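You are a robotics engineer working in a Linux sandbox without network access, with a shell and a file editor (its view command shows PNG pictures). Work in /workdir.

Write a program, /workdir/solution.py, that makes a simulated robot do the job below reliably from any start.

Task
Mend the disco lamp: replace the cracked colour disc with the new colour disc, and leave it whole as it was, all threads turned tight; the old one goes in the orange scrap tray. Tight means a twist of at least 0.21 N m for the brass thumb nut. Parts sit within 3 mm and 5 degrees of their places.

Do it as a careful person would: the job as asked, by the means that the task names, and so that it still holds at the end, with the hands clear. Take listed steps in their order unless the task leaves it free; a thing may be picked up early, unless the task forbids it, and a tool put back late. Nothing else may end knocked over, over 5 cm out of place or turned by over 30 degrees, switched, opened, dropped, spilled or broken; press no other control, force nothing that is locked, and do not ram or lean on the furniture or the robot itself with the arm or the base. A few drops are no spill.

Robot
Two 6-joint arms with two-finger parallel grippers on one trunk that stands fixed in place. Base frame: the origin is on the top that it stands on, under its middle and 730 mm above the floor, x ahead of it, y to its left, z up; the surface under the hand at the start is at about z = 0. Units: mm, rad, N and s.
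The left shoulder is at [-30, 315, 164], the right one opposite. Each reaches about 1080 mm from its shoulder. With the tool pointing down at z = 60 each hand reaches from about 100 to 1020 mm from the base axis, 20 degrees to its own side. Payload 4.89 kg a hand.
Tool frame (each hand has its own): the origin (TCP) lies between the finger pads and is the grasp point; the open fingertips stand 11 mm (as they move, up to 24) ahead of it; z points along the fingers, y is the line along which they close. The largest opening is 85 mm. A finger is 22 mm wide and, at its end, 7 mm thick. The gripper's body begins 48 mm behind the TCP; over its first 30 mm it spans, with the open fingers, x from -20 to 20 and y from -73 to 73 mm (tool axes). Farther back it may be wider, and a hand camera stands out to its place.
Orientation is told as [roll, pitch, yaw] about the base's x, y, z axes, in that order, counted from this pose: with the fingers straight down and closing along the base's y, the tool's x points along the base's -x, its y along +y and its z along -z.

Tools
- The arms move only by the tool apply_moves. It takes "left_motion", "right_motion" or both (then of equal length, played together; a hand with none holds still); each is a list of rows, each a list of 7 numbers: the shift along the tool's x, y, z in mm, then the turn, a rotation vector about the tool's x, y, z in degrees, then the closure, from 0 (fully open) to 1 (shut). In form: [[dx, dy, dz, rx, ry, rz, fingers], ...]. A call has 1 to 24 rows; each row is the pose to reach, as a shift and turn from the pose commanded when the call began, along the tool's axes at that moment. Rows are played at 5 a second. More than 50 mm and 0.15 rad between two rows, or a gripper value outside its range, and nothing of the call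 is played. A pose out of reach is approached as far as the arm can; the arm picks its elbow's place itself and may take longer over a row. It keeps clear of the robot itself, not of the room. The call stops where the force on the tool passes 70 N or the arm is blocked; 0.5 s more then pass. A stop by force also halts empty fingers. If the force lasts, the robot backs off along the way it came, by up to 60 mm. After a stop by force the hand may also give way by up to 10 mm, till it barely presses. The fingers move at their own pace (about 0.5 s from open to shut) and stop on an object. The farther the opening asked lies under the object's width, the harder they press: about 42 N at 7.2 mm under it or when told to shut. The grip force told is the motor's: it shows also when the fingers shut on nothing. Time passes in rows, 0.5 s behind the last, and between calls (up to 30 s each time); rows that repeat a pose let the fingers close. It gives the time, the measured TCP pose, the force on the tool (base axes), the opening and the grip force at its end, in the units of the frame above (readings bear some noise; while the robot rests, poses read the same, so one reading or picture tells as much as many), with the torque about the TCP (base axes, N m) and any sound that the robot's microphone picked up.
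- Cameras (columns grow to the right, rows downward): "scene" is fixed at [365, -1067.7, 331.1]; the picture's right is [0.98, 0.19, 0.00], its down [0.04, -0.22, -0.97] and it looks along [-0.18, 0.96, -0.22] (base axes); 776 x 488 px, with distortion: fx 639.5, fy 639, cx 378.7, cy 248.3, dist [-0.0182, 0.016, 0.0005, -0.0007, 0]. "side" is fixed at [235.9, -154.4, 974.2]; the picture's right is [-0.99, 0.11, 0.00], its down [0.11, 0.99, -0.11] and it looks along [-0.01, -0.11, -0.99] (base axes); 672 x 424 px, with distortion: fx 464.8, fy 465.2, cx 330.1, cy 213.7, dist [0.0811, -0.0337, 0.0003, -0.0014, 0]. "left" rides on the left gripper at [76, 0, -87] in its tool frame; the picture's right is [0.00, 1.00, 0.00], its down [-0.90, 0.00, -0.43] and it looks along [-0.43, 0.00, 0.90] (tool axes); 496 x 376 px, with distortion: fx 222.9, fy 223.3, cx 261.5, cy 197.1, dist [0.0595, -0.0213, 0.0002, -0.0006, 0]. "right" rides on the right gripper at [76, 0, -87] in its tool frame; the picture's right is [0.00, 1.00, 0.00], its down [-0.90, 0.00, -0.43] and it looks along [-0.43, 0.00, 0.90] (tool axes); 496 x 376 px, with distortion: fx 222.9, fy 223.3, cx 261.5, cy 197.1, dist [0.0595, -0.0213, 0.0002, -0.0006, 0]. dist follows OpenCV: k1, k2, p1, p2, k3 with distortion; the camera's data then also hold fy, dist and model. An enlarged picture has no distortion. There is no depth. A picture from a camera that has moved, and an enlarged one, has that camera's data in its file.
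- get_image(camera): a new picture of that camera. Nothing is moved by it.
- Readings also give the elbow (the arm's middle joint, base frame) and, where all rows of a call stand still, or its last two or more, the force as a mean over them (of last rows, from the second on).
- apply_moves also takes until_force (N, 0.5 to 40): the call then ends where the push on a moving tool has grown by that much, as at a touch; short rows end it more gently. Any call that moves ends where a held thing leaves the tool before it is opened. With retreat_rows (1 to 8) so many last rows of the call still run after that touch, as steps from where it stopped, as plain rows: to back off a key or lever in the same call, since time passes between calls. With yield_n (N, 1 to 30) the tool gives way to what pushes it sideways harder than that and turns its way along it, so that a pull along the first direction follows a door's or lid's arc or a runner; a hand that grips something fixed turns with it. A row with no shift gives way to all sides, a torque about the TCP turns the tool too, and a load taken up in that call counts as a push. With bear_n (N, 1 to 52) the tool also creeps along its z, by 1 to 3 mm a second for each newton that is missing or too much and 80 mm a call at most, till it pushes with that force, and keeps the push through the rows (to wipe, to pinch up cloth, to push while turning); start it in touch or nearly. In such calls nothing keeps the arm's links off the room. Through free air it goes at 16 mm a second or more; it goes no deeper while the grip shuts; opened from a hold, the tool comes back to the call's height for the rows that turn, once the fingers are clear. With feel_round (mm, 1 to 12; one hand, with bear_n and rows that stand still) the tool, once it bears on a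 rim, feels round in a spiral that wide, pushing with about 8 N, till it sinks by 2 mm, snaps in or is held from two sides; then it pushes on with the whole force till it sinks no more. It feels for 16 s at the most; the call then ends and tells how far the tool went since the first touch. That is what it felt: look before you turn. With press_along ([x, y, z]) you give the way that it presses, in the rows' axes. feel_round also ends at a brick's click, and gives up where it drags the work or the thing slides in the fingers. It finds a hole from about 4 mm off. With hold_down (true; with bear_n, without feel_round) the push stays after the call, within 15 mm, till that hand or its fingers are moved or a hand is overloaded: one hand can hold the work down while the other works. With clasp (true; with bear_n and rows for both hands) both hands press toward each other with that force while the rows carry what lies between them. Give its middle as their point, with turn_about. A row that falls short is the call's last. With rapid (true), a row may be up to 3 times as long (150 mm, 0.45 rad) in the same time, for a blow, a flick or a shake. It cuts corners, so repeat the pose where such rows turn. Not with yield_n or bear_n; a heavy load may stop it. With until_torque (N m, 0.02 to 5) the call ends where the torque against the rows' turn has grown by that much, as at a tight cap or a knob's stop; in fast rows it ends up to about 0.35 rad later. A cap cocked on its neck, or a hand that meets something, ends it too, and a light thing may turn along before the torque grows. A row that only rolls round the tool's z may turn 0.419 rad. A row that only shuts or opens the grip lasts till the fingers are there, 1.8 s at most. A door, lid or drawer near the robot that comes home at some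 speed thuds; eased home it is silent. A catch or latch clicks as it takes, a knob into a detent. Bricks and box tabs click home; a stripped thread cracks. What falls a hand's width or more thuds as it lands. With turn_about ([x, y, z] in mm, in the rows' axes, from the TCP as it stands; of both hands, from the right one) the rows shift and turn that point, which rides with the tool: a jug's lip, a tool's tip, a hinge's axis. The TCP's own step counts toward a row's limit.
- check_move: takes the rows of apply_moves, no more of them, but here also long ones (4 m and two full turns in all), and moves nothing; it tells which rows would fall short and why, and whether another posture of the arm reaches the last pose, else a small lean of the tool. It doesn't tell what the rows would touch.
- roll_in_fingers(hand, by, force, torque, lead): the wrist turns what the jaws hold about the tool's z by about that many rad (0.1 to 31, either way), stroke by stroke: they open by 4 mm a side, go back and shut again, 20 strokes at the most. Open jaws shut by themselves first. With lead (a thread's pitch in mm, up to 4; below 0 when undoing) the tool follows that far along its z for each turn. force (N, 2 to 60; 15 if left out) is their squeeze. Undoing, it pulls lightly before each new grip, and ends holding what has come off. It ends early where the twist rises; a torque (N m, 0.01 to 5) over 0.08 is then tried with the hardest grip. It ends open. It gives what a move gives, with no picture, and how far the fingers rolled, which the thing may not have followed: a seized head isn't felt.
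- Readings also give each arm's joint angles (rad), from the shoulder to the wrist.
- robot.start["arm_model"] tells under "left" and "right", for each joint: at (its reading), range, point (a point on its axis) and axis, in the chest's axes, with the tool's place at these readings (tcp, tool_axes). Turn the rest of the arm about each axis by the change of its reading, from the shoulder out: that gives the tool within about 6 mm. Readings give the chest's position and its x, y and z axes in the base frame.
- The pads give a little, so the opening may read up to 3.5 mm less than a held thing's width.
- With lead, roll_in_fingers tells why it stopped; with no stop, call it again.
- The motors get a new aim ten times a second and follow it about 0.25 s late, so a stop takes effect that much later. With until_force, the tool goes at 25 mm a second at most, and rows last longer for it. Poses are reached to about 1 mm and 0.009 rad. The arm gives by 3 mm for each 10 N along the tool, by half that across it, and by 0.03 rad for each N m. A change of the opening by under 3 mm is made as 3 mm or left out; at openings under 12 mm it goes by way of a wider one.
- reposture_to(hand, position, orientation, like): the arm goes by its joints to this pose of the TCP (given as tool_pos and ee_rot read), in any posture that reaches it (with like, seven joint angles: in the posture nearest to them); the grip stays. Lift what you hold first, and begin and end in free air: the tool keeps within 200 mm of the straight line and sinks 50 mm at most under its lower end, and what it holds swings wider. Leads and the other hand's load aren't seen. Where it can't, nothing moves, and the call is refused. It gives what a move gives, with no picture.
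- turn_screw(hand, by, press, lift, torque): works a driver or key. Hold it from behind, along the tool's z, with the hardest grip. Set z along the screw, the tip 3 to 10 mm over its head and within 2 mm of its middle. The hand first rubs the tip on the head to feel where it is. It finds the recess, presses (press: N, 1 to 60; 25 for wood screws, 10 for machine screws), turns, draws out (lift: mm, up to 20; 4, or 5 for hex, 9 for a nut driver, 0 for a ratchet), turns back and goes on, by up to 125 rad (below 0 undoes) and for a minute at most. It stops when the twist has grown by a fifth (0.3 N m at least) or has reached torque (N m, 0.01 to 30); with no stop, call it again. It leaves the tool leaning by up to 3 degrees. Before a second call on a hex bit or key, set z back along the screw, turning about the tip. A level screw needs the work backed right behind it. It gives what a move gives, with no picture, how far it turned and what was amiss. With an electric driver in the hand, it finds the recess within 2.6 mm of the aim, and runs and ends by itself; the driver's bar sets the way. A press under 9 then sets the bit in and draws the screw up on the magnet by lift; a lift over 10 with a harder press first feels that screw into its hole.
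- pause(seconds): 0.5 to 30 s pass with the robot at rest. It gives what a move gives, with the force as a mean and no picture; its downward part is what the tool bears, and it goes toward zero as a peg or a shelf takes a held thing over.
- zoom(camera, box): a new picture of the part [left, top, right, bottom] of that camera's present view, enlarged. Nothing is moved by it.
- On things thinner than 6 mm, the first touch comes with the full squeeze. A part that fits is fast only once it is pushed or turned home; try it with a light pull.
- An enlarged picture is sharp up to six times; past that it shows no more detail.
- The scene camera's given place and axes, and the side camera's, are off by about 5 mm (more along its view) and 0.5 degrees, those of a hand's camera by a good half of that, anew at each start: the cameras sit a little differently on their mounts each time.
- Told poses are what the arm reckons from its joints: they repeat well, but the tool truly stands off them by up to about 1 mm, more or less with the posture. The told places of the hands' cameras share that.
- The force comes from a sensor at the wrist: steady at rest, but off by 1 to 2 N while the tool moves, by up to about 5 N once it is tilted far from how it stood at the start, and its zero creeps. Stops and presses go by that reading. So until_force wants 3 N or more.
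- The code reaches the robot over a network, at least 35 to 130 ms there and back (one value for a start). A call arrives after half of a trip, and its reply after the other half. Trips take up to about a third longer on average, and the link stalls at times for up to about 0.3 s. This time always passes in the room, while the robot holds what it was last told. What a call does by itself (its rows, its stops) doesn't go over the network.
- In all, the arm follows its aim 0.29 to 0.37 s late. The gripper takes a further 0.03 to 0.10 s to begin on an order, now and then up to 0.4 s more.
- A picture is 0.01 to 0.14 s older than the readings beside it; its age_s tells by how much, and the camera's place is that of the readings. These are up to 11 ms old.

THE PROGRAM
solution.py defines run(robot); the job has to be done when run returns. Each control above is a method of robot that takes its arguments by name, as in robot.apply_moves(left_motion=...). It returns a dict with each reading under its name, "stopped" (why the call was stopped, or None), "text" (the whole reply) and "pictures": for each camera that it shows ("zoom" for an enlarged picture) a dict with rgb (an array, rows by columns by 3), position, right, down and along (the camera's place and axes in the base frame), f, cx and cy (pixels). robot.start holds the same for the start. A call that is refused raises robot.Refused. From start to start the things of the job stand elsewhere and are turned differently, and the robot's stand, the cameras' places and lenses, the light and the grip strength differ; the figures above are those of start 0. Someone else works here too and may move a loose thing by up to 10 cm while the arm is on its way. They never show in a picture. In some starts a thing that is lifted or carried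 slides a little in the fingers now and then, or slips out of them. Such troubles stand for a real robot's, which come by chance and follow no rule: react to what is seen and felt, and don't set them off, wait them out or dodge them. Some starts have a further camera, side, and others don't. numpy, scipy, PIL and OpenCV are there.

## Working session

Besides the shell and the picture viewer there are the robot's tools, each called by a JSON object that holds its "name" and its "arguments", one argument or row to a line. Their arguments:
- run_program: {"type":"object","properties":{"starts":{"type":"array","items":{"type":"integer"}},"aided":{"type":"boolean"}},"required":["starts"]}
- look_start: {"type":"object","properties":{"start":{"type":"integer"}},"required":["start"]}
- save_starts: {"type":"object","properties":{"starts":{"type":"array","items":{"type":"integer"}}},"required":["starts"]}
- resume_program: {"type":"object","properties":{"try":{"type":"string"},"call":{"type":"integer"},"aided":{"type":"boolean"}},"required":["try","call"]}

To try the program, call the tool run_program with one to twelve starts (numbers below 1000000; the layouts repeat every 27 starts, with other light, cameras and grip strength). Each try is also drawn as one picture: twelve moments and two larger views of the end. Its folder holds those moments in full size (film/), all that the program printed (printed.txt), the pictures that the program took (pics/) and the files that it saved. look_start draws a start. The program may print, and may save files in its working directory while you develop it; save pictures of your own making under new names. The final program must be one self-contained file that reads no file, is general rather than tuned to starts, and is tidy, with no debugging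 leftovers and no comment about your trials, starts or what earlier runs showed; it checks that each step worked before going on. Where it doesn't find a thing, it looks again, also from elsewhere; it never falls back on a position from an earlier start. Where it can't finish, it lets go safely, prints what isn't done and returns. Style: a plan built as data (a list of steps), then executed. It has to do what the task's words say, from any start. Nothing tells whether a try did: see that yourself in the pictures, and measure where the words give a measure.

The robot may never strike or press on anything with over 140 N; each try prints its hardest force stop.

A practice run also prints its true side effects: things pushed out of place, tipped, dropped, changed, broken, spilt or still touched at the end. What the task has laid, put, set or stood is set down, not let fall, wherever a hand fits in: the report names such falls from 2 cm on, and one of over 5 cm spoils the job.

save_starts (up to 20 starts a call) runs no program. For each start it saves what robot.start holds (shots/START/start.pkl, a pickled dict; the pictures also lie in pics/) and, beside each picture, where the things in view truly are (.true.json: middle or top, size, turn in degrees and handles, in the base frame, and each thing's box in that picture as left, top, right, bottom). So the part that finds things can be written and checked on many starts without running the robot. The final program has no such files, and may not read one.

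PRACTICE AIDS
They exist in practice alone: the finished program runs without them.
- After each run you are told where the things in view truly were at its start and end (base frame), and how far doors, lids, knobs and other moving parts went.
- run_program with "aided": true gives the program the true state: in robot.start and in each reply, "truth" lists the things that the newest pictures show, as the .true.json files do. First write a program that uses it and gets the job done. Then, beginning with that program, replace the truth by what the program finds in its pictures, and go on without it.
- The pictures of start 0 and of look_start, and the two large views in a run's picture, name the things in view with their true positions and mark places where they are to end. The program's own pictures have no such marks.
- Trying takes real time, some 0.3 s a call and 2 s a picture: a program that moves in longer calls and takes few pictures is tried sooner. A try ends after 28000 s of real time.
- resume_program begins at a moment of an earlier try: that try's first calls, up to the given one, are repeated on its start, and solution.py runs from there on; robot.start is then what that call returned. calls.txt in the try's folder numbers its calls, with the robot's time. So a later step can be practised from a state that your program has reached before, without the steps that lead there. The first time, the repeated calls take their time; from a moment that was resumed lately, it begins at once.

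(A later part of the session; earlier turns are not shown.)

```bash
cd /workdir; for s in 1 7; do echo == $s; wc runs/011_start$s/printed.txt; cut -c1-220 runs/011_start$s/printed.txt | head -120; done
```

```text
== 1
  340  8075 38894 runs/011_start1/printed.txt
over n 1 t 4.0 p [419.7 449.6 429.4] e [-0.3 -0.4 -0.6] rot [-0.1  0.   0. ] F [-0.2, 0.1, -0.4] T [0.0, -0.05, -0.01] w 85.1 g 0.1 
over n 2 t 7.3 p [ 275.4 -248.1  329.7] e [-0.74 -0.24 -0.3 ] rot [-0.1  0.  45. ] F [-0.2, 0.2, 0.2] T [-0.04, -0.03, 0.02] w 85.1 g 0.1 
go n 4 t 8.6 p [ 262.7 -261.9  250.2] e [0.7 0.1 0.2] rot [ 0.  0. 45.] F [-0.1, 0.3, 0.4] T [-0.04, 0.0, 0.02] w 85.1 g 0.1 
   found [ 311.21 -306.78    3.34] 0.99 1.0
   found [ 214.4  -210.01    3.35] 0.99 1.0
go n 7 t 11.0 p [ 262.1 -261.9  175. ] e [0.1 0.1 0. ] rot [  0.2  -0.2 125. ] F [0.1, 0.0, 0.3] T [0.0, 0.02, 0.01] w 85.1 g 0.2 
   found [ 308.38 -308.47    3.33] 1.0 1.0
   found [ 210.92 -211.59    3.32] 0.97 0.99
go n 10 t 13.8 p [ 262.2 -262.1  175.1] e [ 0.2 -0.1  0.1] rot [  0.1   0.  -34.9] F [0.1, 0.6, 0.1] T [-0.1, 0.02, 0.02] w 85.1 g 0.2 
   found [ 314.31 -310.34    3.33] 0.92 1.0
   found [ 216.77 -213.15    3.35] 1.0 1.0
CAL [-0.73 -2.6   1.03] [-0.02 -0.22 -0.09] [ 310.61 -309.42  214.28 -213.45] 0.06452956924349847
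FRAME {'c': array([ 262.44, -261.44,    0.  ]), 'a': np.float64(-44.89315696234727)} 135.9652542953679
over n 13 t 17.1 p [ 310.3 -309.3  135.3] e [-0.32  0.13  0.3 ] rot [ 0.1  0.1 45. ] F [0.6, 0.2, 0.4] T [-0.02, 0.08, 0.01] w 37.7 g 0.0 
   found [ 310.57 -309.47    3.3 ] 1.0 1.0
go n 15 t 18.5 p [ 310.7 -309.7   96.5] e [ 0.13 -0.23 -0.5 ] rot [ 0.1  0.  45. ] F [0.2, 0.4, 0.2] T [-0.06, 0.02, 0.04] w 37.7 g 0.0 
roll n 16 t 21.2 p [ 310.7 -309.9   96.3] e [ 0.1  -0.37 -0.58] rot [  -0.1   -0.1 -171.6] F [0.3, 0.3, 0.5] T [-0.05, 0.05, 0.02] w 37.7 g 0.0 
jaw n 17 t 22.4 p [ 310.8 -309.6   96.4] e [ 0.2  -0.07 -0.47] rot [  -0.2   -0.1 -171.5] F [0.1, 0.7, 0.5] T [0.08, -0.01, 0.04] w 27.8 g 31.7 
crack n 18 t 23.5 p [ 310.7 -309.6   96.4] e [ 0.1  -0.07 -0.47] rot [  -0.1   -0.1 -167.9] F [0.2, 0.3, -0.3] T [0.07, 0.0, -0.08] w 27.8 g 31.7 
crack n 19 t 24.4 p [ 310.7 -309.5   96.4] e [ 0.1   0.03 -0.47] rot [  -0.1   -0.1 -163.8] F [0.2, -0.1, 0.7] T [-0.01, 0.05, -0.06] w 27.8 g 32.3 
crack n 20 t 25.4 p [ 310.7 -309.5   96.4] e [ 0.1   0.03 -0.47] rot [  -0.1   -0.1 -159.8] F [-0.1, -0.3, 0.6] T [0.03, 0.0, -0.07] w 27.8 g 31.5 
crack n 21 t 26.4 p [ 310.7 -309.4   96.5] e [ 0.1   0.13 -0.38] rot [  -0.1   -0.1 -155.8] F [0.4, 0.9, 0.1] T [0.02, 0.09, -0.07] w 27.8 g 31.8 
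roll n 22 t 30.1 p [ 310.8 -309.6   97.4] e [ 0.2  -0.07 -0.38] rot [  0.1   0.1 160.7] F [-0.9, 0.8, 0.2] T [0.0, 0.0, -0.01] w 27.8 g 20.9 
roll n 23 t 34.3 p [ 310.7 -309.9   97.7] e [ 0.1  -0.37 -0.08] rot [  -0.2    0.  -171.7] F [-0.1, 0.2, 0.2] T [-0.02, -0.01, 0.0] w 34.8 g 0.1 
roll n 24 t 38.5 p [ 310.7 -309.8   98.5] e [ 0.1  -0.27 -0.2 ] rot [  0.2   0.1 160.5] F [-0.2, 0.3, 0.0] T [-0.02, 0.03, -0.03] w 27.8 g 20.3 
roll n 25 t 42.7 p [ 311.2 -309.9   98. ] e [ 0.6  -0.37 -0.7 ] rot [  -0.2    0.  -171.5] F [0.5, 0.5, -0.2] T [-0.09, 0.09, 0.01] w 35.1 g 0.0 
roll n 26 t 46.9 p [ 311.2 -309.9   99.2] e [ 0.6  -0.37 -0.42] rot [  0.1   0.3 160.8] F [0.9, -3.2, 0.2] T [0.04, -0.02, -0.03] w 25.9 g 20.9 
roll n 27 t 51.0 p [ 311.3 -310.1   99.6] e [ 0.7  -0.57 -0.02] rot [   0.     0.1 -171.6] F [0.1, -0.1, -0.5] T [0.0, 0.03, 0.0] w 35.1 g 0.0 
roll n 28 t 55.2 p [ 310.4 -310.   100.5] e [-0.2  -0.47 -0.04] rot [  0.2   0.  160.3] F [-0.3, 0.8, -0.2] T [0.04, 0.03, -0.02] w 27.8 g 20.0 
roll n 29 t 59.1 p [ 310.3 -309.7  100.2] e [-0.3  -0.17 -0.34] rot [  -0.1   -0.1 -171.7] F [-0.1, 0.2, 0.0] T [-0.04, 0.0, 0.0] w 35.1 g 0.1 
roll n 30 t 63.3 p [ 310.8 -309.8  101.4] e [ 0.2  -0.27 -0.06] rot [  0.1   0.  160.3] F [-0.4, 0.7, 0.0] T [-0.01, 0.01, -0.03] w 27.8 g 20.5 
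roll n 31 t 67.5 p [ 310.9 -309.8  101.1] e [ 0.3  -0.27 -0.36] rot [  -0.1   -0.1 -171.8] F [-0.3, -0.4, 0.1] T [0.07, -0.03, -0.01] w 34.8 g 0.0 
roll n 32 t 71.7 p [ 310.6 -310.2  102.3] e [-0.   -0.67 -0.08] rot [  0.1   0.3 160.4] F [0.3, -2.7, 0.0] T [0.01, -0.04, -0.03] w 25.9 g 20.4 
roll n 33 t 75.9 p [ 310.8 -309.8  102.2] e [ 0.2  -0.27 -0.18] rot [  -0.2    0.  -171.7] F [-0.2, 0.3, -0.1] T [-0.05, -0.03, 0.0] w 35.1 g 0.1 
roll n 34 t 80.0 p [ 310.9 -309.9  103. ] e [ 0.3  -0.37 -0.3 ] rot [  0.1   0.1 160.3] F [0.2, 0.1, -0.1] T [-0.01, 0.01, -0.01] w 28.1 g 20.2 
   TRUE brass thumb nut [214.0, -214.0, 74.0] -45.0 0 [65.0, 83.0]
   TRUE brass thumb nut [310.0, -310.0, 80.0] 110.0 0 [71.0, 89.0]
roll n 36 t 84.5 p [ 311.  -309.5  102.7] e [ 0.4   0.03 -0.6 ] rot [   0.2   -0.1 -171.6] F [0.1, 0.5, 0.2] T [-0.05, 0.01, 0.0] w 35.1 g 0.1 
roll n 37 t 88.6 p [ 310.7 -309.8  103.5] e [ 0.1  -0.27 -0.72] rot [ -0.1   0.2 160.5] F [0.4, -0.3, 0.0] T [0.05, 0.05, 0.0] w 27.4 g 20.8 
   TRUE brass thumb nut [214.0, -214.0, 74.0] -45.0 0 [65.0, 83.0]
   TRUE brass thumb nut [310.0, -310.0, 81.0] 83.0 0 [71.0, 90.0]
roll n 39 t 92.9 p [ 310.4 -310.1  103.9] e [-0.2  -0.57 -0.32] rot [  -0.1    0.  -171.6] F [-0.2, -0.1, 0.3] T [0.0, -0.01, 0.0] w 35.5 g 0.1 
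roll n 40 t 97.1 p [ 310.7 -309.8  104.4] e [ 0.1  -0.27  0.18] rot [  0.3   0.1 160.2] F [-0.2, 0.3, 0.2] T [-0.04, 0.07, -0.02] w 25.9 g 19.6 
   TRUE brass thumb nut [214.0, -214.0, 74.0] -45.0 0 [65.0, 83.0]
   TRUE brass thumb nut [310.0, -310.0, 80.0] 48.0 0 [71.0, 89.0]
pull n 42 t 98.6 p [ 310.5 -309.7  109.6] e [-0.1  -0.17 -0.62] rot [  0.3   0.1 160.1] F [0.0, 0.3, -1.1] T [-0.06, 0.0, -0.03] w 25.9 g 20.0 
go n 43 t 99.6 p [ 310.6 -309.7  134.5] e [ 0.02 -0.13  0.44] rot [ -0.2   0.1 160.6] F [0.0, 0.2, -1.0] T [-0.03, 0.02, -0.01] w 25.9 g 19.8 
roll n 44 t 101.3 p [ 310.4 -309.9  133.5] e [-0.18 -0.3  -0.67] rot [ 0.   0.1 45.3] F [-0.1, -0.3, -0.7] T [0.03, -0.01, 0.0] w 25.9 g 19.9 
   TRUE brass thumb nut [214.0, -214.0, 74.0] -45.0 0 [65.0, 83.0]
   TRUE brass thumb nut [310.0, -310.0, 109.0] -67.0 0 [100.0, 118.0]
over n 46 t 103.8 p [ 478.5 -308.2   49.3] e [ 0.83 -0.24 -0.7 ] rot [ 0.   0.1 44.9] F [0.0, 0.1, 0.0] T [-0.01, 0.02, 0.02] w 25.9 g 19.9 
touch n 47 t 105.5 p [ 478.1 -308.1   42.2] e [ 0.34 -0.11 -0.01] rot [ 0.   0.1 44.9] F [-0.3, 0.5, 0.7] T [-0.07, -0.01, 0.02] w 25.9 g 20.3 ['stopped in row 5 (right hand): the force on the tool changed by as much as 
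jaw n 48 t 106.7 p [ 478.1 -308.1   42.1] e [ 0.34 -0.11 -0.11] rot [ 0.   0.1 44.9] F [0.2, 0.7, 0.3] T [-0.1, 0.03, 0.02] w 30.3 g 0.0 
   TRUE brass thumb nut [214.0, -214.0, 74.0] -45.0 0 [65.0, 83.0]
   TRUE brass thumb nut [478.0, -308.0, 18.0] -67.0 0 [9.0, 27.0]
jaw n 50 t 108.0 p [ 478.1 -308.1   42.1] e [ 0.34 -0.11 -0.11] rot [ 0.   0.1 44.9] F [-0.3, 0.4, 0.7] T [-0.06, -0.03, 0.02] w 37.4 g 0.1 
go n 51 t 108.9 p [ 477.5 -308.2   86.5] e [-0.17 -0.24 -0.5 ] rot [ 0.   0.1 44.9] F [0.0, 0.1, -0.6] T [-0.01, 0.0, -0.03] w 37.7 g 0.2 
   TRUE brass thumb nut [214.0, -214.0, 74.0] -45.0 0 [65.0, 83.0]
   TRUE brass thumb nut [478.0, -308.0, 18.0] -67.0 0 [9.0, 27.0]
over n 53 t 111.9 p [ 213.5 -213.9  135.2] e [-0.77 -0.46  0.2 ] rot [ 0.   0.1 44.9] F [0.2, -0.4, 0.0] T [0.06, 0.04, 0.0] w 37.4 g 0.1 
   found [ 214.85 -213.41    3.3 ] 1.0 1.0
go n 55 t 113.3 p [ 214.9 -213.6   96.5] e [ 0.05 -0.19 -0.5 ] rot [ 0.1  0.2 44.9] F [0.1, 0.0, 0.5] T [-0.01, 0.02, 0.0] w 37.4 g 0.0 
roll n 56 t 115.7 p [ 214.8 -213.9   96.2] e [-0.06 -0.44 -0.67] rot [  -0.2    0.1 -143.8] F [0.0, 0.0, 0.3] T [0.0, 0.01, 0.0] w 37.7 g 0.1 
jaw n 57 t 116.8 p [ 214.5 -213.6   96.9] e [-0.36 -0.14  0.03] rot [  -0.2    0.1 -143.9] F [-1.3, 1.8, 0.5] T [0.0, 0.08, -0.03] w 27.8 g 29.2 
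crack n 58 t 117.8 p [ 214.5 -213.5   96.9] e [-0.36 -0.04  0.03] rot [  -0.1    0.1 -139.9] F [-0.3, 0.0, 0.3] T [-0.01, 0.18, -0.04] w 27.8 g 28.5 
crack n 59 t 118.7 p [ 214.5 -213.5   96.9] e [-0.36 -0.04  0.03] rot [  -0.1    0.1 -136. ] F [-4.1, -0.8, 1.0] T [-0.01, 0.02, -0.03] w 27.8 g 29.0 
crack n 60 t 119.7 p [ 214.5 -213.5   97. ] e [-0.36 -0.04  0.12] rot [  -0.1    0.1 -131.9] F [0.4, -0.2, -0.3] T [0.04, 0.08, -0.02] w 27.8 g 29.1 
crack n 61 t 120.6 p [ 214.5 -213.5   97. ] e [-0.36 -0.04  0.12] rot [  -0.1    0.  -128.1] F [-3.7, -0.5, 0.9] T [-0.05, 0.02, -0.02] w 27.8 g 29.0 
roll n 62 t 124.8 p [ 214.5 -213.3   97.9] e [-0.36  0.16  0.12] rot [   0.1   -0.1 -172. ] F [-0.1, 0.5, -0.1] T [-0.02, 0.02, -0.03] w 27.8 g 20.9 
roll n 63 t 128.7 p [ 215.1 -213.5   97.5] e [ 0.24 -0.04 -0.28] rot [   0.1    0.  -144.1] F [-0.1, 0.0, -0.4] T [-0.02, -0.01, -0.01] w 34.8 g 0.0 
roll n 64 t 132.9 p [ 215.  -213.6   98.7] e [ 0.14 -0.14  0.  ] rot [   0.1    0.2 -172. ] F [-0.8, 1.5, 1.0] T [-0.02, -0.07, 0.0] w 25.9 g 20.5 
roll n 65 t 137.1 p [ 215.2 -213.9   98.4] e [ 0.34 -0.44 -0.3 ] rot [   0.    0. -144.] F [-0.3, -0.1, 0.0] T [-0.01, -0.03, -0.01] w 35.1 g 0.2 
roll n 66 t 141.2 p [ 214.9 -213.4   99.2] e [ 0.04  0.06 -0.42] rot [   0.1    0.1 -171.8] F [0.1, -0.3, 0.0] T [0.05, 0.01, -0.04] w 27.8 g 20.2 
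roll n 67 t 145.4 p [ 215.  -213.7   99.7] e [ 0.14 -0.24  0.08] rot [   0.1   -0.1 -144.2] F [0.0, 0.0, 0.3] T [-0.02, 0.03, -0.01] w 35.1 g 0.1 
roll n 68 t 149.6 p [ 214.7 -213.7  100.8] e [-0.16 -0.24  0.26] rot [   0.1    0.1 -172. ] F [0.0, 0.6, 0.1] T [-0.06, 0.03, -0.04] w 27.4 g 19.9 
roll n 69 t 153.9 p [ 214.9 -213.9  100.4] e [ 0.04 -0.44 -0.14] rot [   0.1    0.  -143.9] F [-0.2, 0.2, 0.1] T [-0.03, -0.02, 0.0] w 34.8 g 0.1 
roll n 70 t 158.1 p [ 214.7 -213.6  101.6] e [-0.16 -0.14  0.14] rot [   0.1    0.2 -172. ] F [-0.2, 0.3, 0.3] T [0.03, 0.0, -0.03] w 25.9 g 19.4 
roll n 71 t 162.5 p [ 214.7 -213.9  101.2] e [-0.16 -0.44 -0.26] rot [   0.     0.  -143.8] F [0.1, -0.1, -0.1] T [0.0, 0.02, -0.02] w 35.5 g 0.1 
roll n 72 t 166.7 p [ 214.5 -213.6  102.1] e [-0.36 -0.14 -0.28] rot [   0.1    0.1 -172. ] F [-0.4, 1.5, -0.1] T [-0.06, 0.04, -0.03] w 27.8 g 19.8 
roll n 73 t 171.0 p [ 214.7 -214.   101.8] e [-0.16 -0.54 -0.58] rot [  -0.2    0.  -143.8] F [0.1, 0.0, 0.1] T [0.0, 0.02, -0.01] w 35.1 g 0.0 
roll n 74 t 175.2 p [ 214.5 -213.9  102.5] e [-0.36 -0.44 -0.8 ] rot [   0.2    0.1 -171.7] F [-0.5, 0.4, -0.4] T [-0.07, -0.05, 0.0] w 27.8 g 20.6 
   TRUE brass thumb nut [214.0, -214.0, 80.0] 109.0 0 [71.0, 89.0]
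   TRUE brass thumb nut [478.0, -308.0, 18.0] -67.0 0 [9.0, 27.0]
roll n 76 t 179.5 p [ 214.7 -214.1  103.4] e [-0.16 -0.64  0.1 ] rot [  -0.2   -0.1 -143.9] F [-0.1, 0.1, 0.2] T [-0.03, -0.01, -0.01] w 34.8 g 0.0 
roll n 77 t 184.1 p [ 214.5 -214.   103.9] e [-0.36 -0.54 -0.32] rot [   0.1    0.  -171.7] F [0.0, 0.0, 0.1] T [-0.01, 0.0, -0.01] w 25.9 g 17.0 
   TRUE brass thumb nut [214.0, -214.0, 80.0] 76.0 0 [71.0, 89.0]
   TRUE brass thumb nut [478.0, -308.0, 18.0] -67.0 0 [9.0, 27.0]
roll n 79 t 188.4 p [ 214.5 -213.6  103.6] e [-0.36 -0.14 -0.62] rot [   0.    -0.1 -144.1] F [-0.2, 0.0, 0.4] T [0.0, -0.04, -0.02] w 35.5 g 0.0 
roll n 80 t 192.6 p [ 214.4 -213.8  103.7] e [-0.46 -0.34 -0.52] rot [   0.1    0.2 -171.9] F [-0.2, 0.4, 0.3] T [-0.06, 0.02, -0.02] w 28.1 g 19.9 
   TRUE brass thumb nut [214.0, -214.0, 80.0] 48.0 0 [71.0, 89.0]
   TRUE brass thumb nut [478.0, -308.0, 18.0] -67.0 0 [9.0, 27.0]
pull n 82 t 194.1 p [ 214.6 -213.9  109.7] e [-0.26 -0.44 -0.52] rot [   0.1    0.2 -172. ] F [-0.1, 0.2, -0.7] T [-0.03, -0.03, -0.01] w 28.1 g 20.3 
go n 83 t 195.1 p [ 214.5 -213.6  133.8] e [-0.29 -0.03 -0.29] rot [   0.1    0.2 -172. ] F [-0.3, 0.3, -1.2] T [-0.05, -0.04, -0.01] w 28.1 g 20.4 
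roll n 84 t 197.2 p [ 214.5 -213.7  133.6] e [-0.22 -0.12 -0.41] rot [-0.1  0.1 45.3] F [0.4, 0.0, -0.7] T [-0.01, 0.06, -0.01] w 28.1 g 20.6 
   TRUE brass thumb nut [215.0, -214.0, 110.0] -95.0 0 [101.0, 119.0]
   TRUE brass thumb nut [478.0, -308.0, 18.0] -67.0 0 [9.0, 27.0]
over n 86 t 200.3 p [ 520.9 -349.6   50.4] e [0.81 0.79 0.4 ] rot [-0.1 -0.3 45.3] F [0.2, -0.1, 0.2] T [0.0, 0.01, 0.0] w 25.5 g 20.3 
touch n 87 t 202.1 p [ 520.2 -349.8   36. ] e [0.11 0.59 0.  ] rot [ 0.  -0.2 45.3] F [-0.4, 0.2, -0.4] T [-0.02, -0.05, -0.03] w 25.5 g 19.7 
jaw n 88 t 203.4 p [ 520.2 -349.8   36. ] e [0.08 0.44 0.  ] rot [ 0.  -0.2 45.3] F [-0.1, 0.0, 0.2] T [0.0, 0.0, -0.02] w 30.0 g 0.2 
   TRUE brass thumb nut [521.0, -353.0, 22.0] -137.0 90 [4.0, 40.0]
   TRUE brass thumb nut [478.0, -308.0, 18.0] -67.0 0 [9.0, 27.0]
jaw n 90 t 204.7 p [ 520.1 -349.8   36. ] e [-0.02  0.44  0.  ] rot [ 0.  -0.2 45.3] F [-0.2, 0.1, 0.2] T [-0.01, -0.02, -0.02] w 36.6 g 0.0 
go n 91 t 205.9 p [ 520.4 -350.1   87. ] e [0.31 0.29 0.  ] rot [-0.1 -0.2 45.3] F [0.1, 0.5, -0.1] T [-0.07, 0.02, -0.02] w 36.6 g 0.0 
   TRUE brass thumb nut [521.0, -353.0, 22.0] -137.0 90 [4.0, 40.0]
   TRUE brass thumb nut [478.0, -308.0, 18.0] -67.0 0 [9.0, 27.0]
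over n 93 t 208.6 p [ 262.3 -261.2  189.6] e [-0.14  0.24 -0.4 ] rot [-0.1 -0.1 44.9] F [0.0, 0.6, 0.2] T [-0.08, -0.01, -0.02] w 30.0 g 0.2 
   TRUE disco lamp housing [267.0, -252.0, 50.0] -51.0 0 [9.0, 91.0]
   found [ 310.62 -304.5     2.13] 0.61 0.87
   found [ 219.52 -217.15    1.6 ] 0.5 0.67
FRAME {'c': array([ 265.07, -260.83,    0.  ]), 'a': np.float64(-43.7979173063891), 'z': 170} 126.21017150354675
go n 97 t 210.2 p [ 265.6 -260.4  146.8] e [ 0.53  0.43 -0.2 ] rot [ 0.1  0.2 46.2] F [0.4, 0.4, 0.5] T [-0.06, 0.06, 0.01] w 30.0 g 0.1 
jaw n 98 t 211.3 p [ 265.6 -260.4  146.9] e [ 0.4   0.32 -0.05] rot [ 0.   0.2 46.2] F [0.1, 0.2, 0.2] T [-0.03, 0.02, 0.01] w 0.0 g 28.4 
lift n 100 t 213.0 p [ 265.5 -260.4  167.1] e [0.3  0.32 0.15] rot [ 0.   0.1 46.2] F [-0.2, 0.2, -0.6] T [-0.03, -0.04, -0.04] w 0.0 g 28.4 
   TRUE purple dome guard [390.0, -253.0, 87.0] -139.0 31 [9.0, 165.0]
go n 103 t 214.9 p [ 265.  -260.7  217.3] e [-0.2   0.02  0.35] rot [ 0.   0.1 46.2] F [0.1, 0.1, -0.3] T [-0.02, 0.03, -0.03] w 0.0 g 28.6 
   TRUE purple dome guard [390.0, -253.0, 87.0] -139.0 31 [9.0, 165.0]
over n 105 t 217.2 p [ 326.2 -162.   103.7] e [-0.15  0.3   0.7 ] rot [ 0.1  0.  45.2] F [-0.2, 0.2, 0.5] T [-0.04, -0.01, 0.0] w 0.0 g 28.3 
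touch n 106 t 218.9 p [ 326.4 -162.2   89.2] e [0.05 0.1  0.2 ] rot [ 0.1 -0.1 45.2] F [0.3, 0.3, 0.7] T [-0.06, 0.05, -0.01] w 0.0 g 28.3 
jaw n 107 t 220.1 p [ 326.4 -162.2   89.2] e [0.04 0.07 0.15] rot [ 0.1 -0.1 45.2] F [0.4, 0.2, 0.4] T [-0.04, 0.07, 0.0] w 4.1 g 0.0 
   TRUE purple dome guard [390.0, -253.0, 87.0] -139.0 31 [9.0, 165.0]
== 7
  342  8004 38351 runs/011_start7/printed.txt
over n 1 t 3.4 p [ 420.  -449.9  430.3] e [0.  0.1 0.3] rot [0.1 0.  0. ] F [0.0, 1.1, 0.2] T [-0.18, 0.0, -0.01] w 85.3 g 0.0 
over n 2 t 6.7 p [270.3  79.6 330.1] e [ 0.3 -0.4  0.1] rot [ 0.   0.  -0.1] F [-0.1, -0.3, 1.0] T [0.06, -0.01, 0.03] w 85.3 g 0.0 
go n 4 t 8.0 p [250.4  79.8 250. ] e [ 0.4 -0.2  0. ] rot [ 0.  -0.1 -0.1] F [0.0, 0.0, 0.4] T [0.0, 0.02, 0.01] w 85.3 g 0.0 
   found [248.94  12.01   3.34] 0.97 1.0
   found [249.4  148.02   3.35] 0.99 0.94
go n 7 t 10.2 p [250.2  80.4 174.7] e [ 0.2  0.4 -0.3] rot [ 0.3 -0.2 80.1] F [-0.2, -0.4, 0.3] T [0.08, 0.0, 0.02] w 85.3 g 0.0 
   found [250.47  10.27   3.32] 1.0 1.0
   found [250.84 146.38   3.32] 1.0 1.0
go n 10 t 13.0 p [250.   80.4 174.6] e [ 0.   0.4 -0.4] rot [ -0.1   0.2 -79.8] F [-0.2, -0.6, 0.3] T [0.11, -0.01, 0.02] w 85.3 g 0.1 
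   found [249.49  14.01   3.32] 0.93 1.0
   found [249.79 149.72   3.32] 1.0 1.0
CAL [1.15 2.9  0.32] [ 0.34 -0.18 -0.11] [250.39  12.14 250.66 148.2 ] 0.07834701053721674
FRAME {'c': array([250.52,  80.17,   0.  ]), 'a': np.float64(-90.11413474580566)} 136.05791436035472
over n 13 t 15.9 p [250.1  11.5 134.9] e [-0.29 -0.67 -0.1 ] rot [0.  0.2 0. ] F [0.3, -0.8, 0.7] T [0.12, 0.07, 0.01] w 37.1 g 0.1 
   found [250.66  11.9    3.33] 1.0 1.0
go n 15 t 17.2 p [250.2  11.7  97.3] e [-0.46 -0.2   0.3 ] rot [-0.1  0.2 -0.1] F [-0.4, -0.2, 0.8] T [0.05, -0.05, 0.01] w 37.1 g 0.0 
roll n 16 t 20.0 p [250.2  11.7  97. ] e [-0.34 -0.15 -0.08] rot [ -0.1   0.  146.5] F [-0.2, 0.1, 0.7] T [0.01, -0.04, 0.01] w 37.1 g 0.0 
jaw n 17 t 21.2 p [250.   11.5  97.2] e [-0.54 -0.35  0.12] rot [  0.    0.  146.6] F [-0.9, -1.2, 1.3] T [0.01, 0.01, 0.03] w 27.4 g 35.6 
crack n 18 t 22.9 p [249.8  11.7  97.1] e [-0.74 -0.15  0.02] rot [  0.1  -0.1 150.4] F [-3.3, -2.8, 0.7] T [0.0, -0.04, 0.06] w 26.6 g 42.2 
crack n 19 t 23.8 p [250.4  11.4  97.2] e [-0.14 -0.45  0.12] rot [  0.2  -0.2 154.5] F [-1.4, -4.5, 0.2] T [0.09, -0.02, -0.07] w 25.9 g 39.5 
crack n 20 t 24.8 p [250.3  11.4  97.2] e [-0.24 -0.45  0.12] rot [  0.2  -0.1 158.4] F [-1.9, -3.8, 0.6] T [0.08, 0.01, -0.07] w 25.9 g 39.0 
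crack n 21 t 25.7 p [250.3  11.5  97.2] e [-0.24 -0.35  0.12] rot [  0.2  -0.1 162.3] F [-2.2, -4.0, 0.7] T [0.13, 0.0, -0.06] w 25.9 g 39.1 
roll n 22 t 29.9 p [250.5  11.5  98. ] e [-0.04 -0.35  0.02] rot [ -0.2   0.  118.4] F [0.1, -0.7, 0.6] T [0.09, 0.03, -0.01] w 25.9 g 22.4 
roll n 23 t 34.1 p [250.8  11.9  98. ] e [0.26 0.05 0.02] rot [ -0.1  -0.1 146.2] F [0.2, 0.2, 0.6] T [-0.02, 0.02, 0.02] w 35.3 g 0.1 
roll n 24 t 38.3 p [250.5  11.2  99. ] e [-0.04 -0.65  0.1 ] rot [  0.   -0.1 118.7] F [0.6, -0.2, 0.9] T [0.05, 0.1, -0.03] w 27.7 g 25.3 
roll n 25 t 42.2 p [250.8  11.6  99.5] e [ 0.26 -0.25  0.6 ] rot [ -0.2  -0.1 146.4] F [0.1, -0.7, 0.5] T [0.11, 0.02, 0.02] w 34.9 g 0.1 
roll n 26 t 46.5 p [250.3  11.8 100.3] e [-0.24 -0.05  0.48] rot [  0.1   0.  118.7] F [-0.1, 0.0, 0.2] T [0.02, 0.06, 0.0] w 25.9 g 16.5 
roll n 27 t 50.7 p [250.5  12.2  99.8] e [-0.04  0.35 -0.02] rot [  0.1   0.1 146.4] F [0.2, -0.4, 0.5] T [0.08, 0.05, 0.02] w 35.6 g 0.2 
roll n 28 t 54.8 p [250.4  11.7 101. ] e [-0.14 -0.15  0.26] rot [ -0.2   0.1 118.5] F [-0.1, -0.7, 0.5] T [0.1, 0.03, -0.02] w 27.7 g 25.9 
roll n 29 t 59.0 p [250.8  12.  100.6] e [ 0.26  0.15 -0.14] rot [ -0.2   0.  146.4] F [0.1, 0.1, 0.3] T [0.0, 0.02, 0.01] w 34.9 g 0.1 
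roll n 30 t 63.1 p [250.3  11.5 101.4] e [-0.24 -0.35 -0.26] rot [ -0.1   0.1 118.6] F [-0.1, 0.0, 0.8] T [0.02, -0.02, -0.04] w 27.7 g 21.1 
roll n 31 t 67.3 p [250.5  11.8 101.7] e [-0.04 -0.05  0.04] rot [  0.   -0.1 146.5] F [0.1, -0.4, 0.7] T [0.07, 0.02, 0.02] w 34.9 g 0.1 
roll n 32 t 71.5 p [250.3  11.7 103. ] e [-0.24 -0.15  0.42] rot [ -0.1  -0.1 118.4] F [-0.2, -0.6, 0.7] T [0.1, 0.05, -0.02] w 25.9 g 17.5 
roll n 33 t 75.6 p [250.6  12.1 102.6] e [0.06 0.25 0.02] rot [ -0.1  -0.1 146.3] F [0.1, 0.0, 0.5] T [0.04, 0.03, 0.01] w 35.6 g 0.1 
roll n 34 t 79.8 p [250.7  11.5 103.3] e [ 0.16 -0.35 -0.2 ] rot [  0.1   0.1 118.6] F [0.6, 0.1, 0.8] T [0.02, 0.1, 0.01] w 27.7 g 25.7 
   TRUE brass thumb nut [250.0, 148.0, 74.0] -90.0 0 [65.0, 83.0]
   TRUE brass thumb nut [250.0, 12.0, 80.0] 67.0 0 [71.0, 89.0]
roll n 36 t 84.1 p [250.6  11.5 102.9] e [ 0.06 -0.35 -0.6 ] rot [ -0.2  -0.1 146.3] F [0.9, -0.5, 0.3] T [0.09, 0.13, 0.0] w 34.9 g 0.1 
roll n 37 t 88.3 p [250.4  11.5 104.8] e [-0.14 -0.35  0.38] rot [  0.1   0.  118.5] F [0.3, -0.1, 0.9] T [0.06, 0.06, 0.01] w 27.7 g 21.9 
   TRUE brass thumb nut [250.0, 148.0, 74.0] -90.0 0 [65.0, 83.0]
   TRUE brass thumb nut [250.0, 12.0, 81.0] 39.0 0 [72.0, 91.0]
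roll n 39 t 92.7 p [250.5  11.9 104.5] e [-0.04  0.05  0.08] rot [  0.1   0.1 146.5] F [-0.1, 0.2, 0.8] T [0.01, 0.0, 0.0] w 34.9 g 0.0 
roll n 40 t 96.8 p [250.5  11.3 104.5] e [-0.04 -0.55  0.08] rot [  0.2   0.1 118.7] F [0.3, 0.1, 0.4] T [-0.02, 0.04, 0.01] w 25.9 g 17.1 
   TRUE brass thumb nut [250.0, 148.0, 74.0] -90.0 0 [65.0, 83.0]
   TRUE brass thumb nut [250.0, 12.0, 80.0] 5.0 0 [71.0, 89.0]
pull n 42 t 98.3 p [251.1  11.9 110.4] e [ 0.56  0.05 -0.02] rot [  0.2   0.1 118.6] F [0.2, -0.2, 0.4] T [0.06, 0.05, -0.01] w 25.9 g 17.2 
go n 43 t 99.3 p [251.   12.3 133.8] e [ 0.32  0.44 -0.61] rot [  0.2   0.  118.6] F [0.4, -0.2, -0.4] T [0.05, 0.08, 0.0] w 25.9 g 17.6 
roll n 44 t 101.5 p [251.   12.3 134.4] e [0.24 0.33 0.14] rot [ 0.1 -0.1  0.1] F [0.0, 0.3, 0.1] T [-0.02, 0.02, 0.0] w 25.9 g 17.4 
   TRUE brass thumb nut [250.0, 148.0, 74.0] -90.0 0 [65.0, 83.0]
   TRUE brass thumb nut [250.0, 13.0, 110.0] -114.0 0 [101.0, 119.0]
over n 46 t 104.0 p [ 370.3 -105.3   50.5] e [ 0.3 -0.3  0.5] rot [ 0.1 -0.1 -0.1] F [0.7, 0.1, 0.0] T [0.01, 0.11, 0.02] w 25.9 g 17.5 
touch n 47 t 105.7 p [ 370.4 -105.1   42.4] e [ 0.37 -0.07 -0.  ] rot [ 0.  -0.1  0. ] F [0.2, 0.0, 0.8] T [0.04, 0.05, 0.01] w 25.9 g 17.5 ['stopped in row 5 (left hand): the force on the tool changed by as much as was 
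jaw n 48 t 107.3 p [ 370.4 -105.1   42.4] e [ 0.37 -0.07 -0.  ] rot [ 0.  -0.1  0. ] F [0.5, -0.6, 0.7] T [0.11, 0.09, 0.01] w 30.2 g 0.2 
   TRUE brass thumb nut [250.0, 148.0, 74.0] -90.0 0 [65.0, 83.0]
   TRUE brass thumb nut [370.0, -105.0, 18.0] -114.0 0 [9.0, 27.0]
jaw n 50 t 108.3 p [ 370.4 -105.1   42.4] e [ 0.37 -0.07 -0.  ] rot [ 0.  -0.1  0. ] F [0.2, -0.8, 1.0] T [0.13, 0.06, 0.01] w 37.4 g 0.0 
go n 51 t 109.3 p [ 369.8 -104.8   86.8] e [-0.2  0.2 -0.2] rot [ 0.  -0.2 -0.1] F [0.6, 0.0, 0.8] T [0.03, 0.1, 0.01] w 37.4 g 0.1 
   TRUE brass thumb nut [250.0, 148.0, 74.0] -90.0 0 [65.0, 83.0]
   TRUE brass thumb nut [370.0, -105.0, 18.0] -114.0 0 [9.0, 27.0]
over n 53 t 112.1 p [249.7 148.  134.7] e [-0.96 -0.17 -0.3 ] rot [ 0.1 -0.1  0. ] F [0.3, -0.5, 1.2] T [0.1, 0.05, 0.02] w 37.4 g 0.1 
   found [250.98 148.44   3.33] 1.0 1.0
go n 55 t 113.5 p [251.  148.3  97. ] e [ 0.02 -0.14  0.  ] rot [ 0.1 -0.1 -0.1] F [0.0, -0.3, 0.7] T [0.06, -0.01, 0.02] w 37.4 g 0.1 
roll n 56 t 116.1 p [250.9 148.1  96.7] e [-0.08 -0.31 -0.3 ] rot [ -0.1  -0.1 162.7] F [-0.6, -0.2, 1.3] T [0.04, -0.08, 0.01] w 37.4 g 0.0 
jaw n 57 t 117.2 p [250.6 147.8  97.1] e [-0.38 -0.61  0.1 ] rot [ -0.1  -0.2 162.7] F [-2.7, -2.6, 1.5] T [-0.08, 0.0, 0.02] w 25.9 g 38.7 
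crack n 58 t 118.2 p [250.7 147.8  97.1] e [-0.28 -0.61  0.1 ] rot [  0.   -0.2 166.9] F [-2.5, -3.3, 0.7] T [-0.01, 0.0, -0.01] w 25.9 g 38.4 
crack n 59 t 119.1 p [250.7 147.8  97.2] e [-0.28 -0.61  0.2 ] rot [  0.   -0.2 170.6] F [-2.0, -3.1, 1.1] T [-0.01, 0.06, -0.02] w 25.9 g 38.8 
crack n 60 t 120.1 p [250.7 147.9  97.2] e [-0.28 -0.51  0.2 ] rot [  0.   -0.3 174.8] F [-1.6, -3.4, 0.8] T [0.07, 0.14, -0.03] w 25.9 g 38.1 
crack n 61 t 121.0 p [250.7 147.9  97.2] e [-0.28 -0.51  0.2 ] rot [  0.1  -0.3 178.7] F [-2.1, -3.2, 1.5] T [-0.02, 0.03, -0.01] w 25.9 g 38.3 
roll n 62 t 125.2 p [250.6 147.9  97.9] e [-0.38 -0.51  0.  ] rot [ -0.1   0.  135. ] F [0.6, -0.9, 0.9] T [0.12, 0.12, -0.02] w 25.9 g 22.5 
roll n 63 t 129.4 p [250.9 148.1  97.6] e [-0.08 -0.31 -0.3 ] rot [  0.   -0.1 162.8] F [0.4, -0.1, 0.5] T [0.05, 0.07, 0.01] w 35.3 g 0.0 
roll n 64 t 133.6 p [250.9 147.9  98.8] e [-0.08 -0.51 -0.02] rot [  0.    0.1 134.7] F [0.4, 0.3, 1.0] T [-0.02, 0.08, -0.03] w 27.7 g 25.5 
roll n 65 t 137.8 p [251.1 148.1  98.4] e [ 0.12 -0.31 -0.42] rot [  0.1  -0.1 162.8] F [0.2, -0.5, 0.7] T [0.09, 0.06, 0.01] w 34.9 g 0.1 
roll n 66 t 141.9 p [250.9 147.7  99.5] e [-0.08 -0.71 -0.24] rot [  0.    0.  135.1] F [1.0, 0.0, 0.5] T [0.03, 0.06, -0.02] w 27.7 g 20.8 
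roll n 67 t 146.1 p [251.  147.9  99.4] e [ 0.02 -0.51 -0.34] rot [  0.    0.  162.7] F [0.5, -0.3, 1.0] T [0.09, 0.06, -0.01] w 34.9 g 0.1 
roll n 68 t 150.2 p [250.7 148.  100.2] e [-0.28 -0.41 -0.46] rot [  0.   0. 135.] F [0.3, -0.9, 0.9] T [0.15, 0.03, -0.02] w 25.9 g 17.3 
roll n 69 t 154.4 p [250.8 148.2  99.9] e [-0.18 -0.21 -0.76] rot [  0.1   0.3 162.8] F [-0.1, -0.2, 0.7] T [0.06, -0.01, 0.01] w 35.6 g 0.0 
roll n 70 t 158.6 p [250.8 147.8 101.1] e [-0.18 -0.61 -0.48] rot [ -0.1   0.1 134.9] F [-0.2, -0.8, 0.8] T [0.14, -0.01, -0.02] w 28.1 g 25.7 
roll n 71 t 162.7 p [251.  148.  101.3] e [ 0.02 -0.41 -0.28] rot [ -0.1   0.  162.8] F [0.1, -0.2, 0.4] T [0.05, 0.03, 0.01] w 35.3 g 0.0 
roll n 72 t 166.9 p [250.6 147.9 102.3] e [-0.38 -0.51 -0.2 ] rot [ -0.2  -0.1 134.8] F [0.2, -0.3, 0.6] T [0.08, 0.06, -0.02] w 27.4 g 21.1 
roll n 73 t 171.0 p [250.7 148.1 101.9] e [-0.28 -0.31 -0.6 ] rot [ -0.2   0.  162.5] F [0.4, 0.2, 0.9] T [0.0, 0.05, 0.02] w 35.6 g 0.0 
roll n 74 t 175.2 p [251.  148.1 102.5] e [ 0.02 -0.31 -0.92] rot [  0.    0.  134.8] F [-0.2, -0.2, 0.2] T [0.03, -0.02, -0.01] w 25.9 g 16.7 
   TRUE brass thumb nut [250.0, 148.0, 80.0] 67.0 0 [71.0, 89.0]
   TRUE brass thumb nut [370.0, -105.0, 18.0] -114.0 0 [9.0, 27.0]
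roll n 76 t 179.5 p [250.6 147.9 102.6] e [-0.38 -0.51 -0.82] rot [ -0.1   0.1 162.8] F [0.3, -0.6, 0.4] T [0.1, 0.08, 0.01] w 35.6 g 0.1 
roll n 77 t 183.7 p [251.  147.9 103.6] e [ 0.02 -0.51 -0.74] rot [  0.2   0.  135. ] F [0.5, -0.6, 0.1] T [0.11, 0.08, 0.01] w 27.7 g 25.2 
   TRUE brass thumb nut [250.0, 148.0, 81.0] 39.0 0 [72.0, 90.0]
   TRUE brass thumb nut [370.0, -105.0, 18.0] -114.0 0 [9.0, 27.0]
roll n 79 t 187.9 p [251.1 148.2 104. ] e [ 0.12 -0.21 -0.34] rot [ -0.1   0.  162.6] F [0.4, -0.3, 0.8] T [0.07, 0.06, 0.02] w 34.9 g 0.1 
roll n 80 t 192.1 p [251.1 148.  104.1] e [ 0.12 -0.41 -0.24] rot [  0.    0.  134.8] F [-0.2, -0.8, 0.2] T [0.14, -0.03, 0.0] w 27.4 g 22.1 
   TRUE brass thumb nut [250.0, 148.0, 80.0] 11.0 0 [71.0, 89.0]
   TRUE brass thumb nut [370.0, -105.0, 18.0] -114.0 0 [9.0, 27.0]
pull n 82 t 193.6 p [250.6 147.9 109.9] e [-0.38 -0.51 -0.44] rot [  0.    0.  134.8] F [-0.7, -0.1, -0.2] T [0.04, -0.08, -0.01] w 27.4 g 21.3 
go n 83 t 194.6 p [250.6 148.2 134.1] e [-0.29 -0.08 -0.13] rot [  0.    0.  134.8] F [0.5, -0.5, -0.9] T [0.09, 0.08, 0.0] w 27.4 g 21.3 
roll n 84 t 196.7 p [250.9 148.8 133.9] e [ 0.08  0.54 -0.3 ] rot [-0.1 -0.2  0.3] F [-0.5, -0.3, 0.2] T [0.05, -0.05, 0.0] w 27.4 g 21.5 
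   TRUE brass thumb nut [251.0, 149.0, 109.0] -123.0 0 [100.0, 118.0]
   TRUE brass thumb nut [370.0, -105.0, 18.0] -114.0 0 [9.0, 27.0]
over n 86 t 198.8 p [345.5 -99.3 170.7] e [0. 0. 0.] rot [0.2 0.2 0.2] F [0.2, -0.8, 0.6] T [0.11, 0.06, 0.0] w 21.6 g 0.0 ['stopped in row 7 (left hand): the held thing left the tool; the commanded pose is now the measu
touch n 87 t 204.3 p [ 356.8 -129.5  106.9] e [-0.23  0.72 -0.41] rot [0.2 0.2 0.2] F [-0.4, 0.8, 0.3] T [-0.08, -0.05, 0.01] w 21.6 g 0.1 
touch n 88 t 209.9 p [ 368.1 -161.6   44.4] e [-0.46 -0.46  0.48] rot [0.2 0.2 0.2] F [0.0, -0.6, 1.5] T [0.09, 0.0, 0.03] w 21.6 g 0.1 
touch n 89 t 211.3 p [ 370.4 -165.2   35.3] e [ 0.4 -0.2 -0.7] rot [0.2 0.2 0.2] F [0.4, -0.3, 0.7] T [0.07, 0.07, 0.03] w 21.6 g 0.0 
jaw n 90 t 212.2 p [ 370.4 -165.2   35.4] e [ 0.3  -0.15 -0.43] rot [0.2 0.2 0.2] F [0.3, -0.2, 0.7] T [0.05, 0.06, 0.01] w 25.6 g 0.0 
   TRUE brass thumb nut [315.0, -97.0, 20.0] 53.0 45 [1.0, 40.0]
   TRUE brass thumb nut [372.0, -108.0, 18.0] -111.0 0 [9.0, 27.0]
jaw n 92 t 213.5 p [ 370.4 -165.2   35.3] e [ 0.3  -0.15 -0.53] rot [0.2 0.2 0.2] F [0.2, 0.2, 0.8] T [0.0, 0.04, 0.02] w 37.4 g 0.0 
go n 93 t 214.7 p [ 370.2 -164.9   87.3] e [0.2 0.1 0.3] rot [0.1 0.2 0.2] F [0.4, 0.1, 0.0] T [0.03, 0.06, 0.0] w 37.4 g 0.1 
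   TRUE brass thumb nut [315.0, -97.0, 20.0] 53.0 45 [1.0, 40.0]
   TRUE brass thumb nut [372.0, -108.0, 18.0] -111.0 0 [9.0, 27.0]
over n 95 t 217.4 p [250.   80.2 189.8] e [-0.52  0.03 -0.2 ] rot [0.1 0.2 0.2] F [0.9, -0.8, 0.5] T [0.17, 0.12, 0.0] w 30.2 g 0.1 
   TRUE disco lamp housing [268.0, 81.0, 50.0] -101.0 0 [9.0, 91.0]
   found [255.85  13.73   2.09] 0.71 0.98
   found [247.07 145.68   2.13] 0.24 0.05
FRAME {'c': array([251.46,  79.71,   0.  ]), 'a': np.float64(-86.19274957709506), 'z': 170} 132.24194377736282
go n 99 t 219.0 p [251.3  79.7 147. ] e [-0.16 -0.01  0.  ] rot [0.  0.  3.7] F [1.0, 0.3, 1.2] T [-0.01, 0.15, 0.02] w 30.2 g 0.0 
jaw n 100 t 220.2 p [251.5  79.8 146.7] e [ 0.08  0.09 -0.3 ] rot [0.  0.  3.7] F [0.9, 0.1, 1.3] T [0.01, 0.13, 0.02] w 0.0 g 35.5 
lift n 102 t 221.9 p [251.3  79.8 167. ] e [-0.12  0.09  0.  ] rot [0.  0.  3.7] F [0.2, 0.1, 0.1] T [0.01, 0.04, 0.0] w 0.0 g 35.6 
   TRUE purple dome guard [345.0, -22.0, 86.0] 160.0 30 [9.0, 162.0]
go n 105 t 223.7 p [251.4  80.1 217.5] e [-0.02  0.39  0.5 ] rot [-0.1  0.   3.7] F [-0.1, -0.4, 0.4] T [0.07, -0.01, 0.0] w 0.0 g 36.0 
   TRUE purple dome guard [345.0, -22.0, 86.0] 160.0 30 [9.0, 162.0]
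over n 107 t 226.0 p [366.3 104.6 103.1] e [ 0.3 -0.4  0.1] rot [0.3 0.  0. ] F [0.5, 0.0, 0.6] T [0.02, 0.08, 0.0] w 0.0 g 36.0 
touch n 108 t 227.8 p [365.9 105.3  89.3] e [-0.1  0.3  0.3] rot [ 0.2 -0.1  0. ] F [0.5, 0.3, 1.0] T [-0.02, 0.09, 0.04] w 0.0 g 35.5 
```

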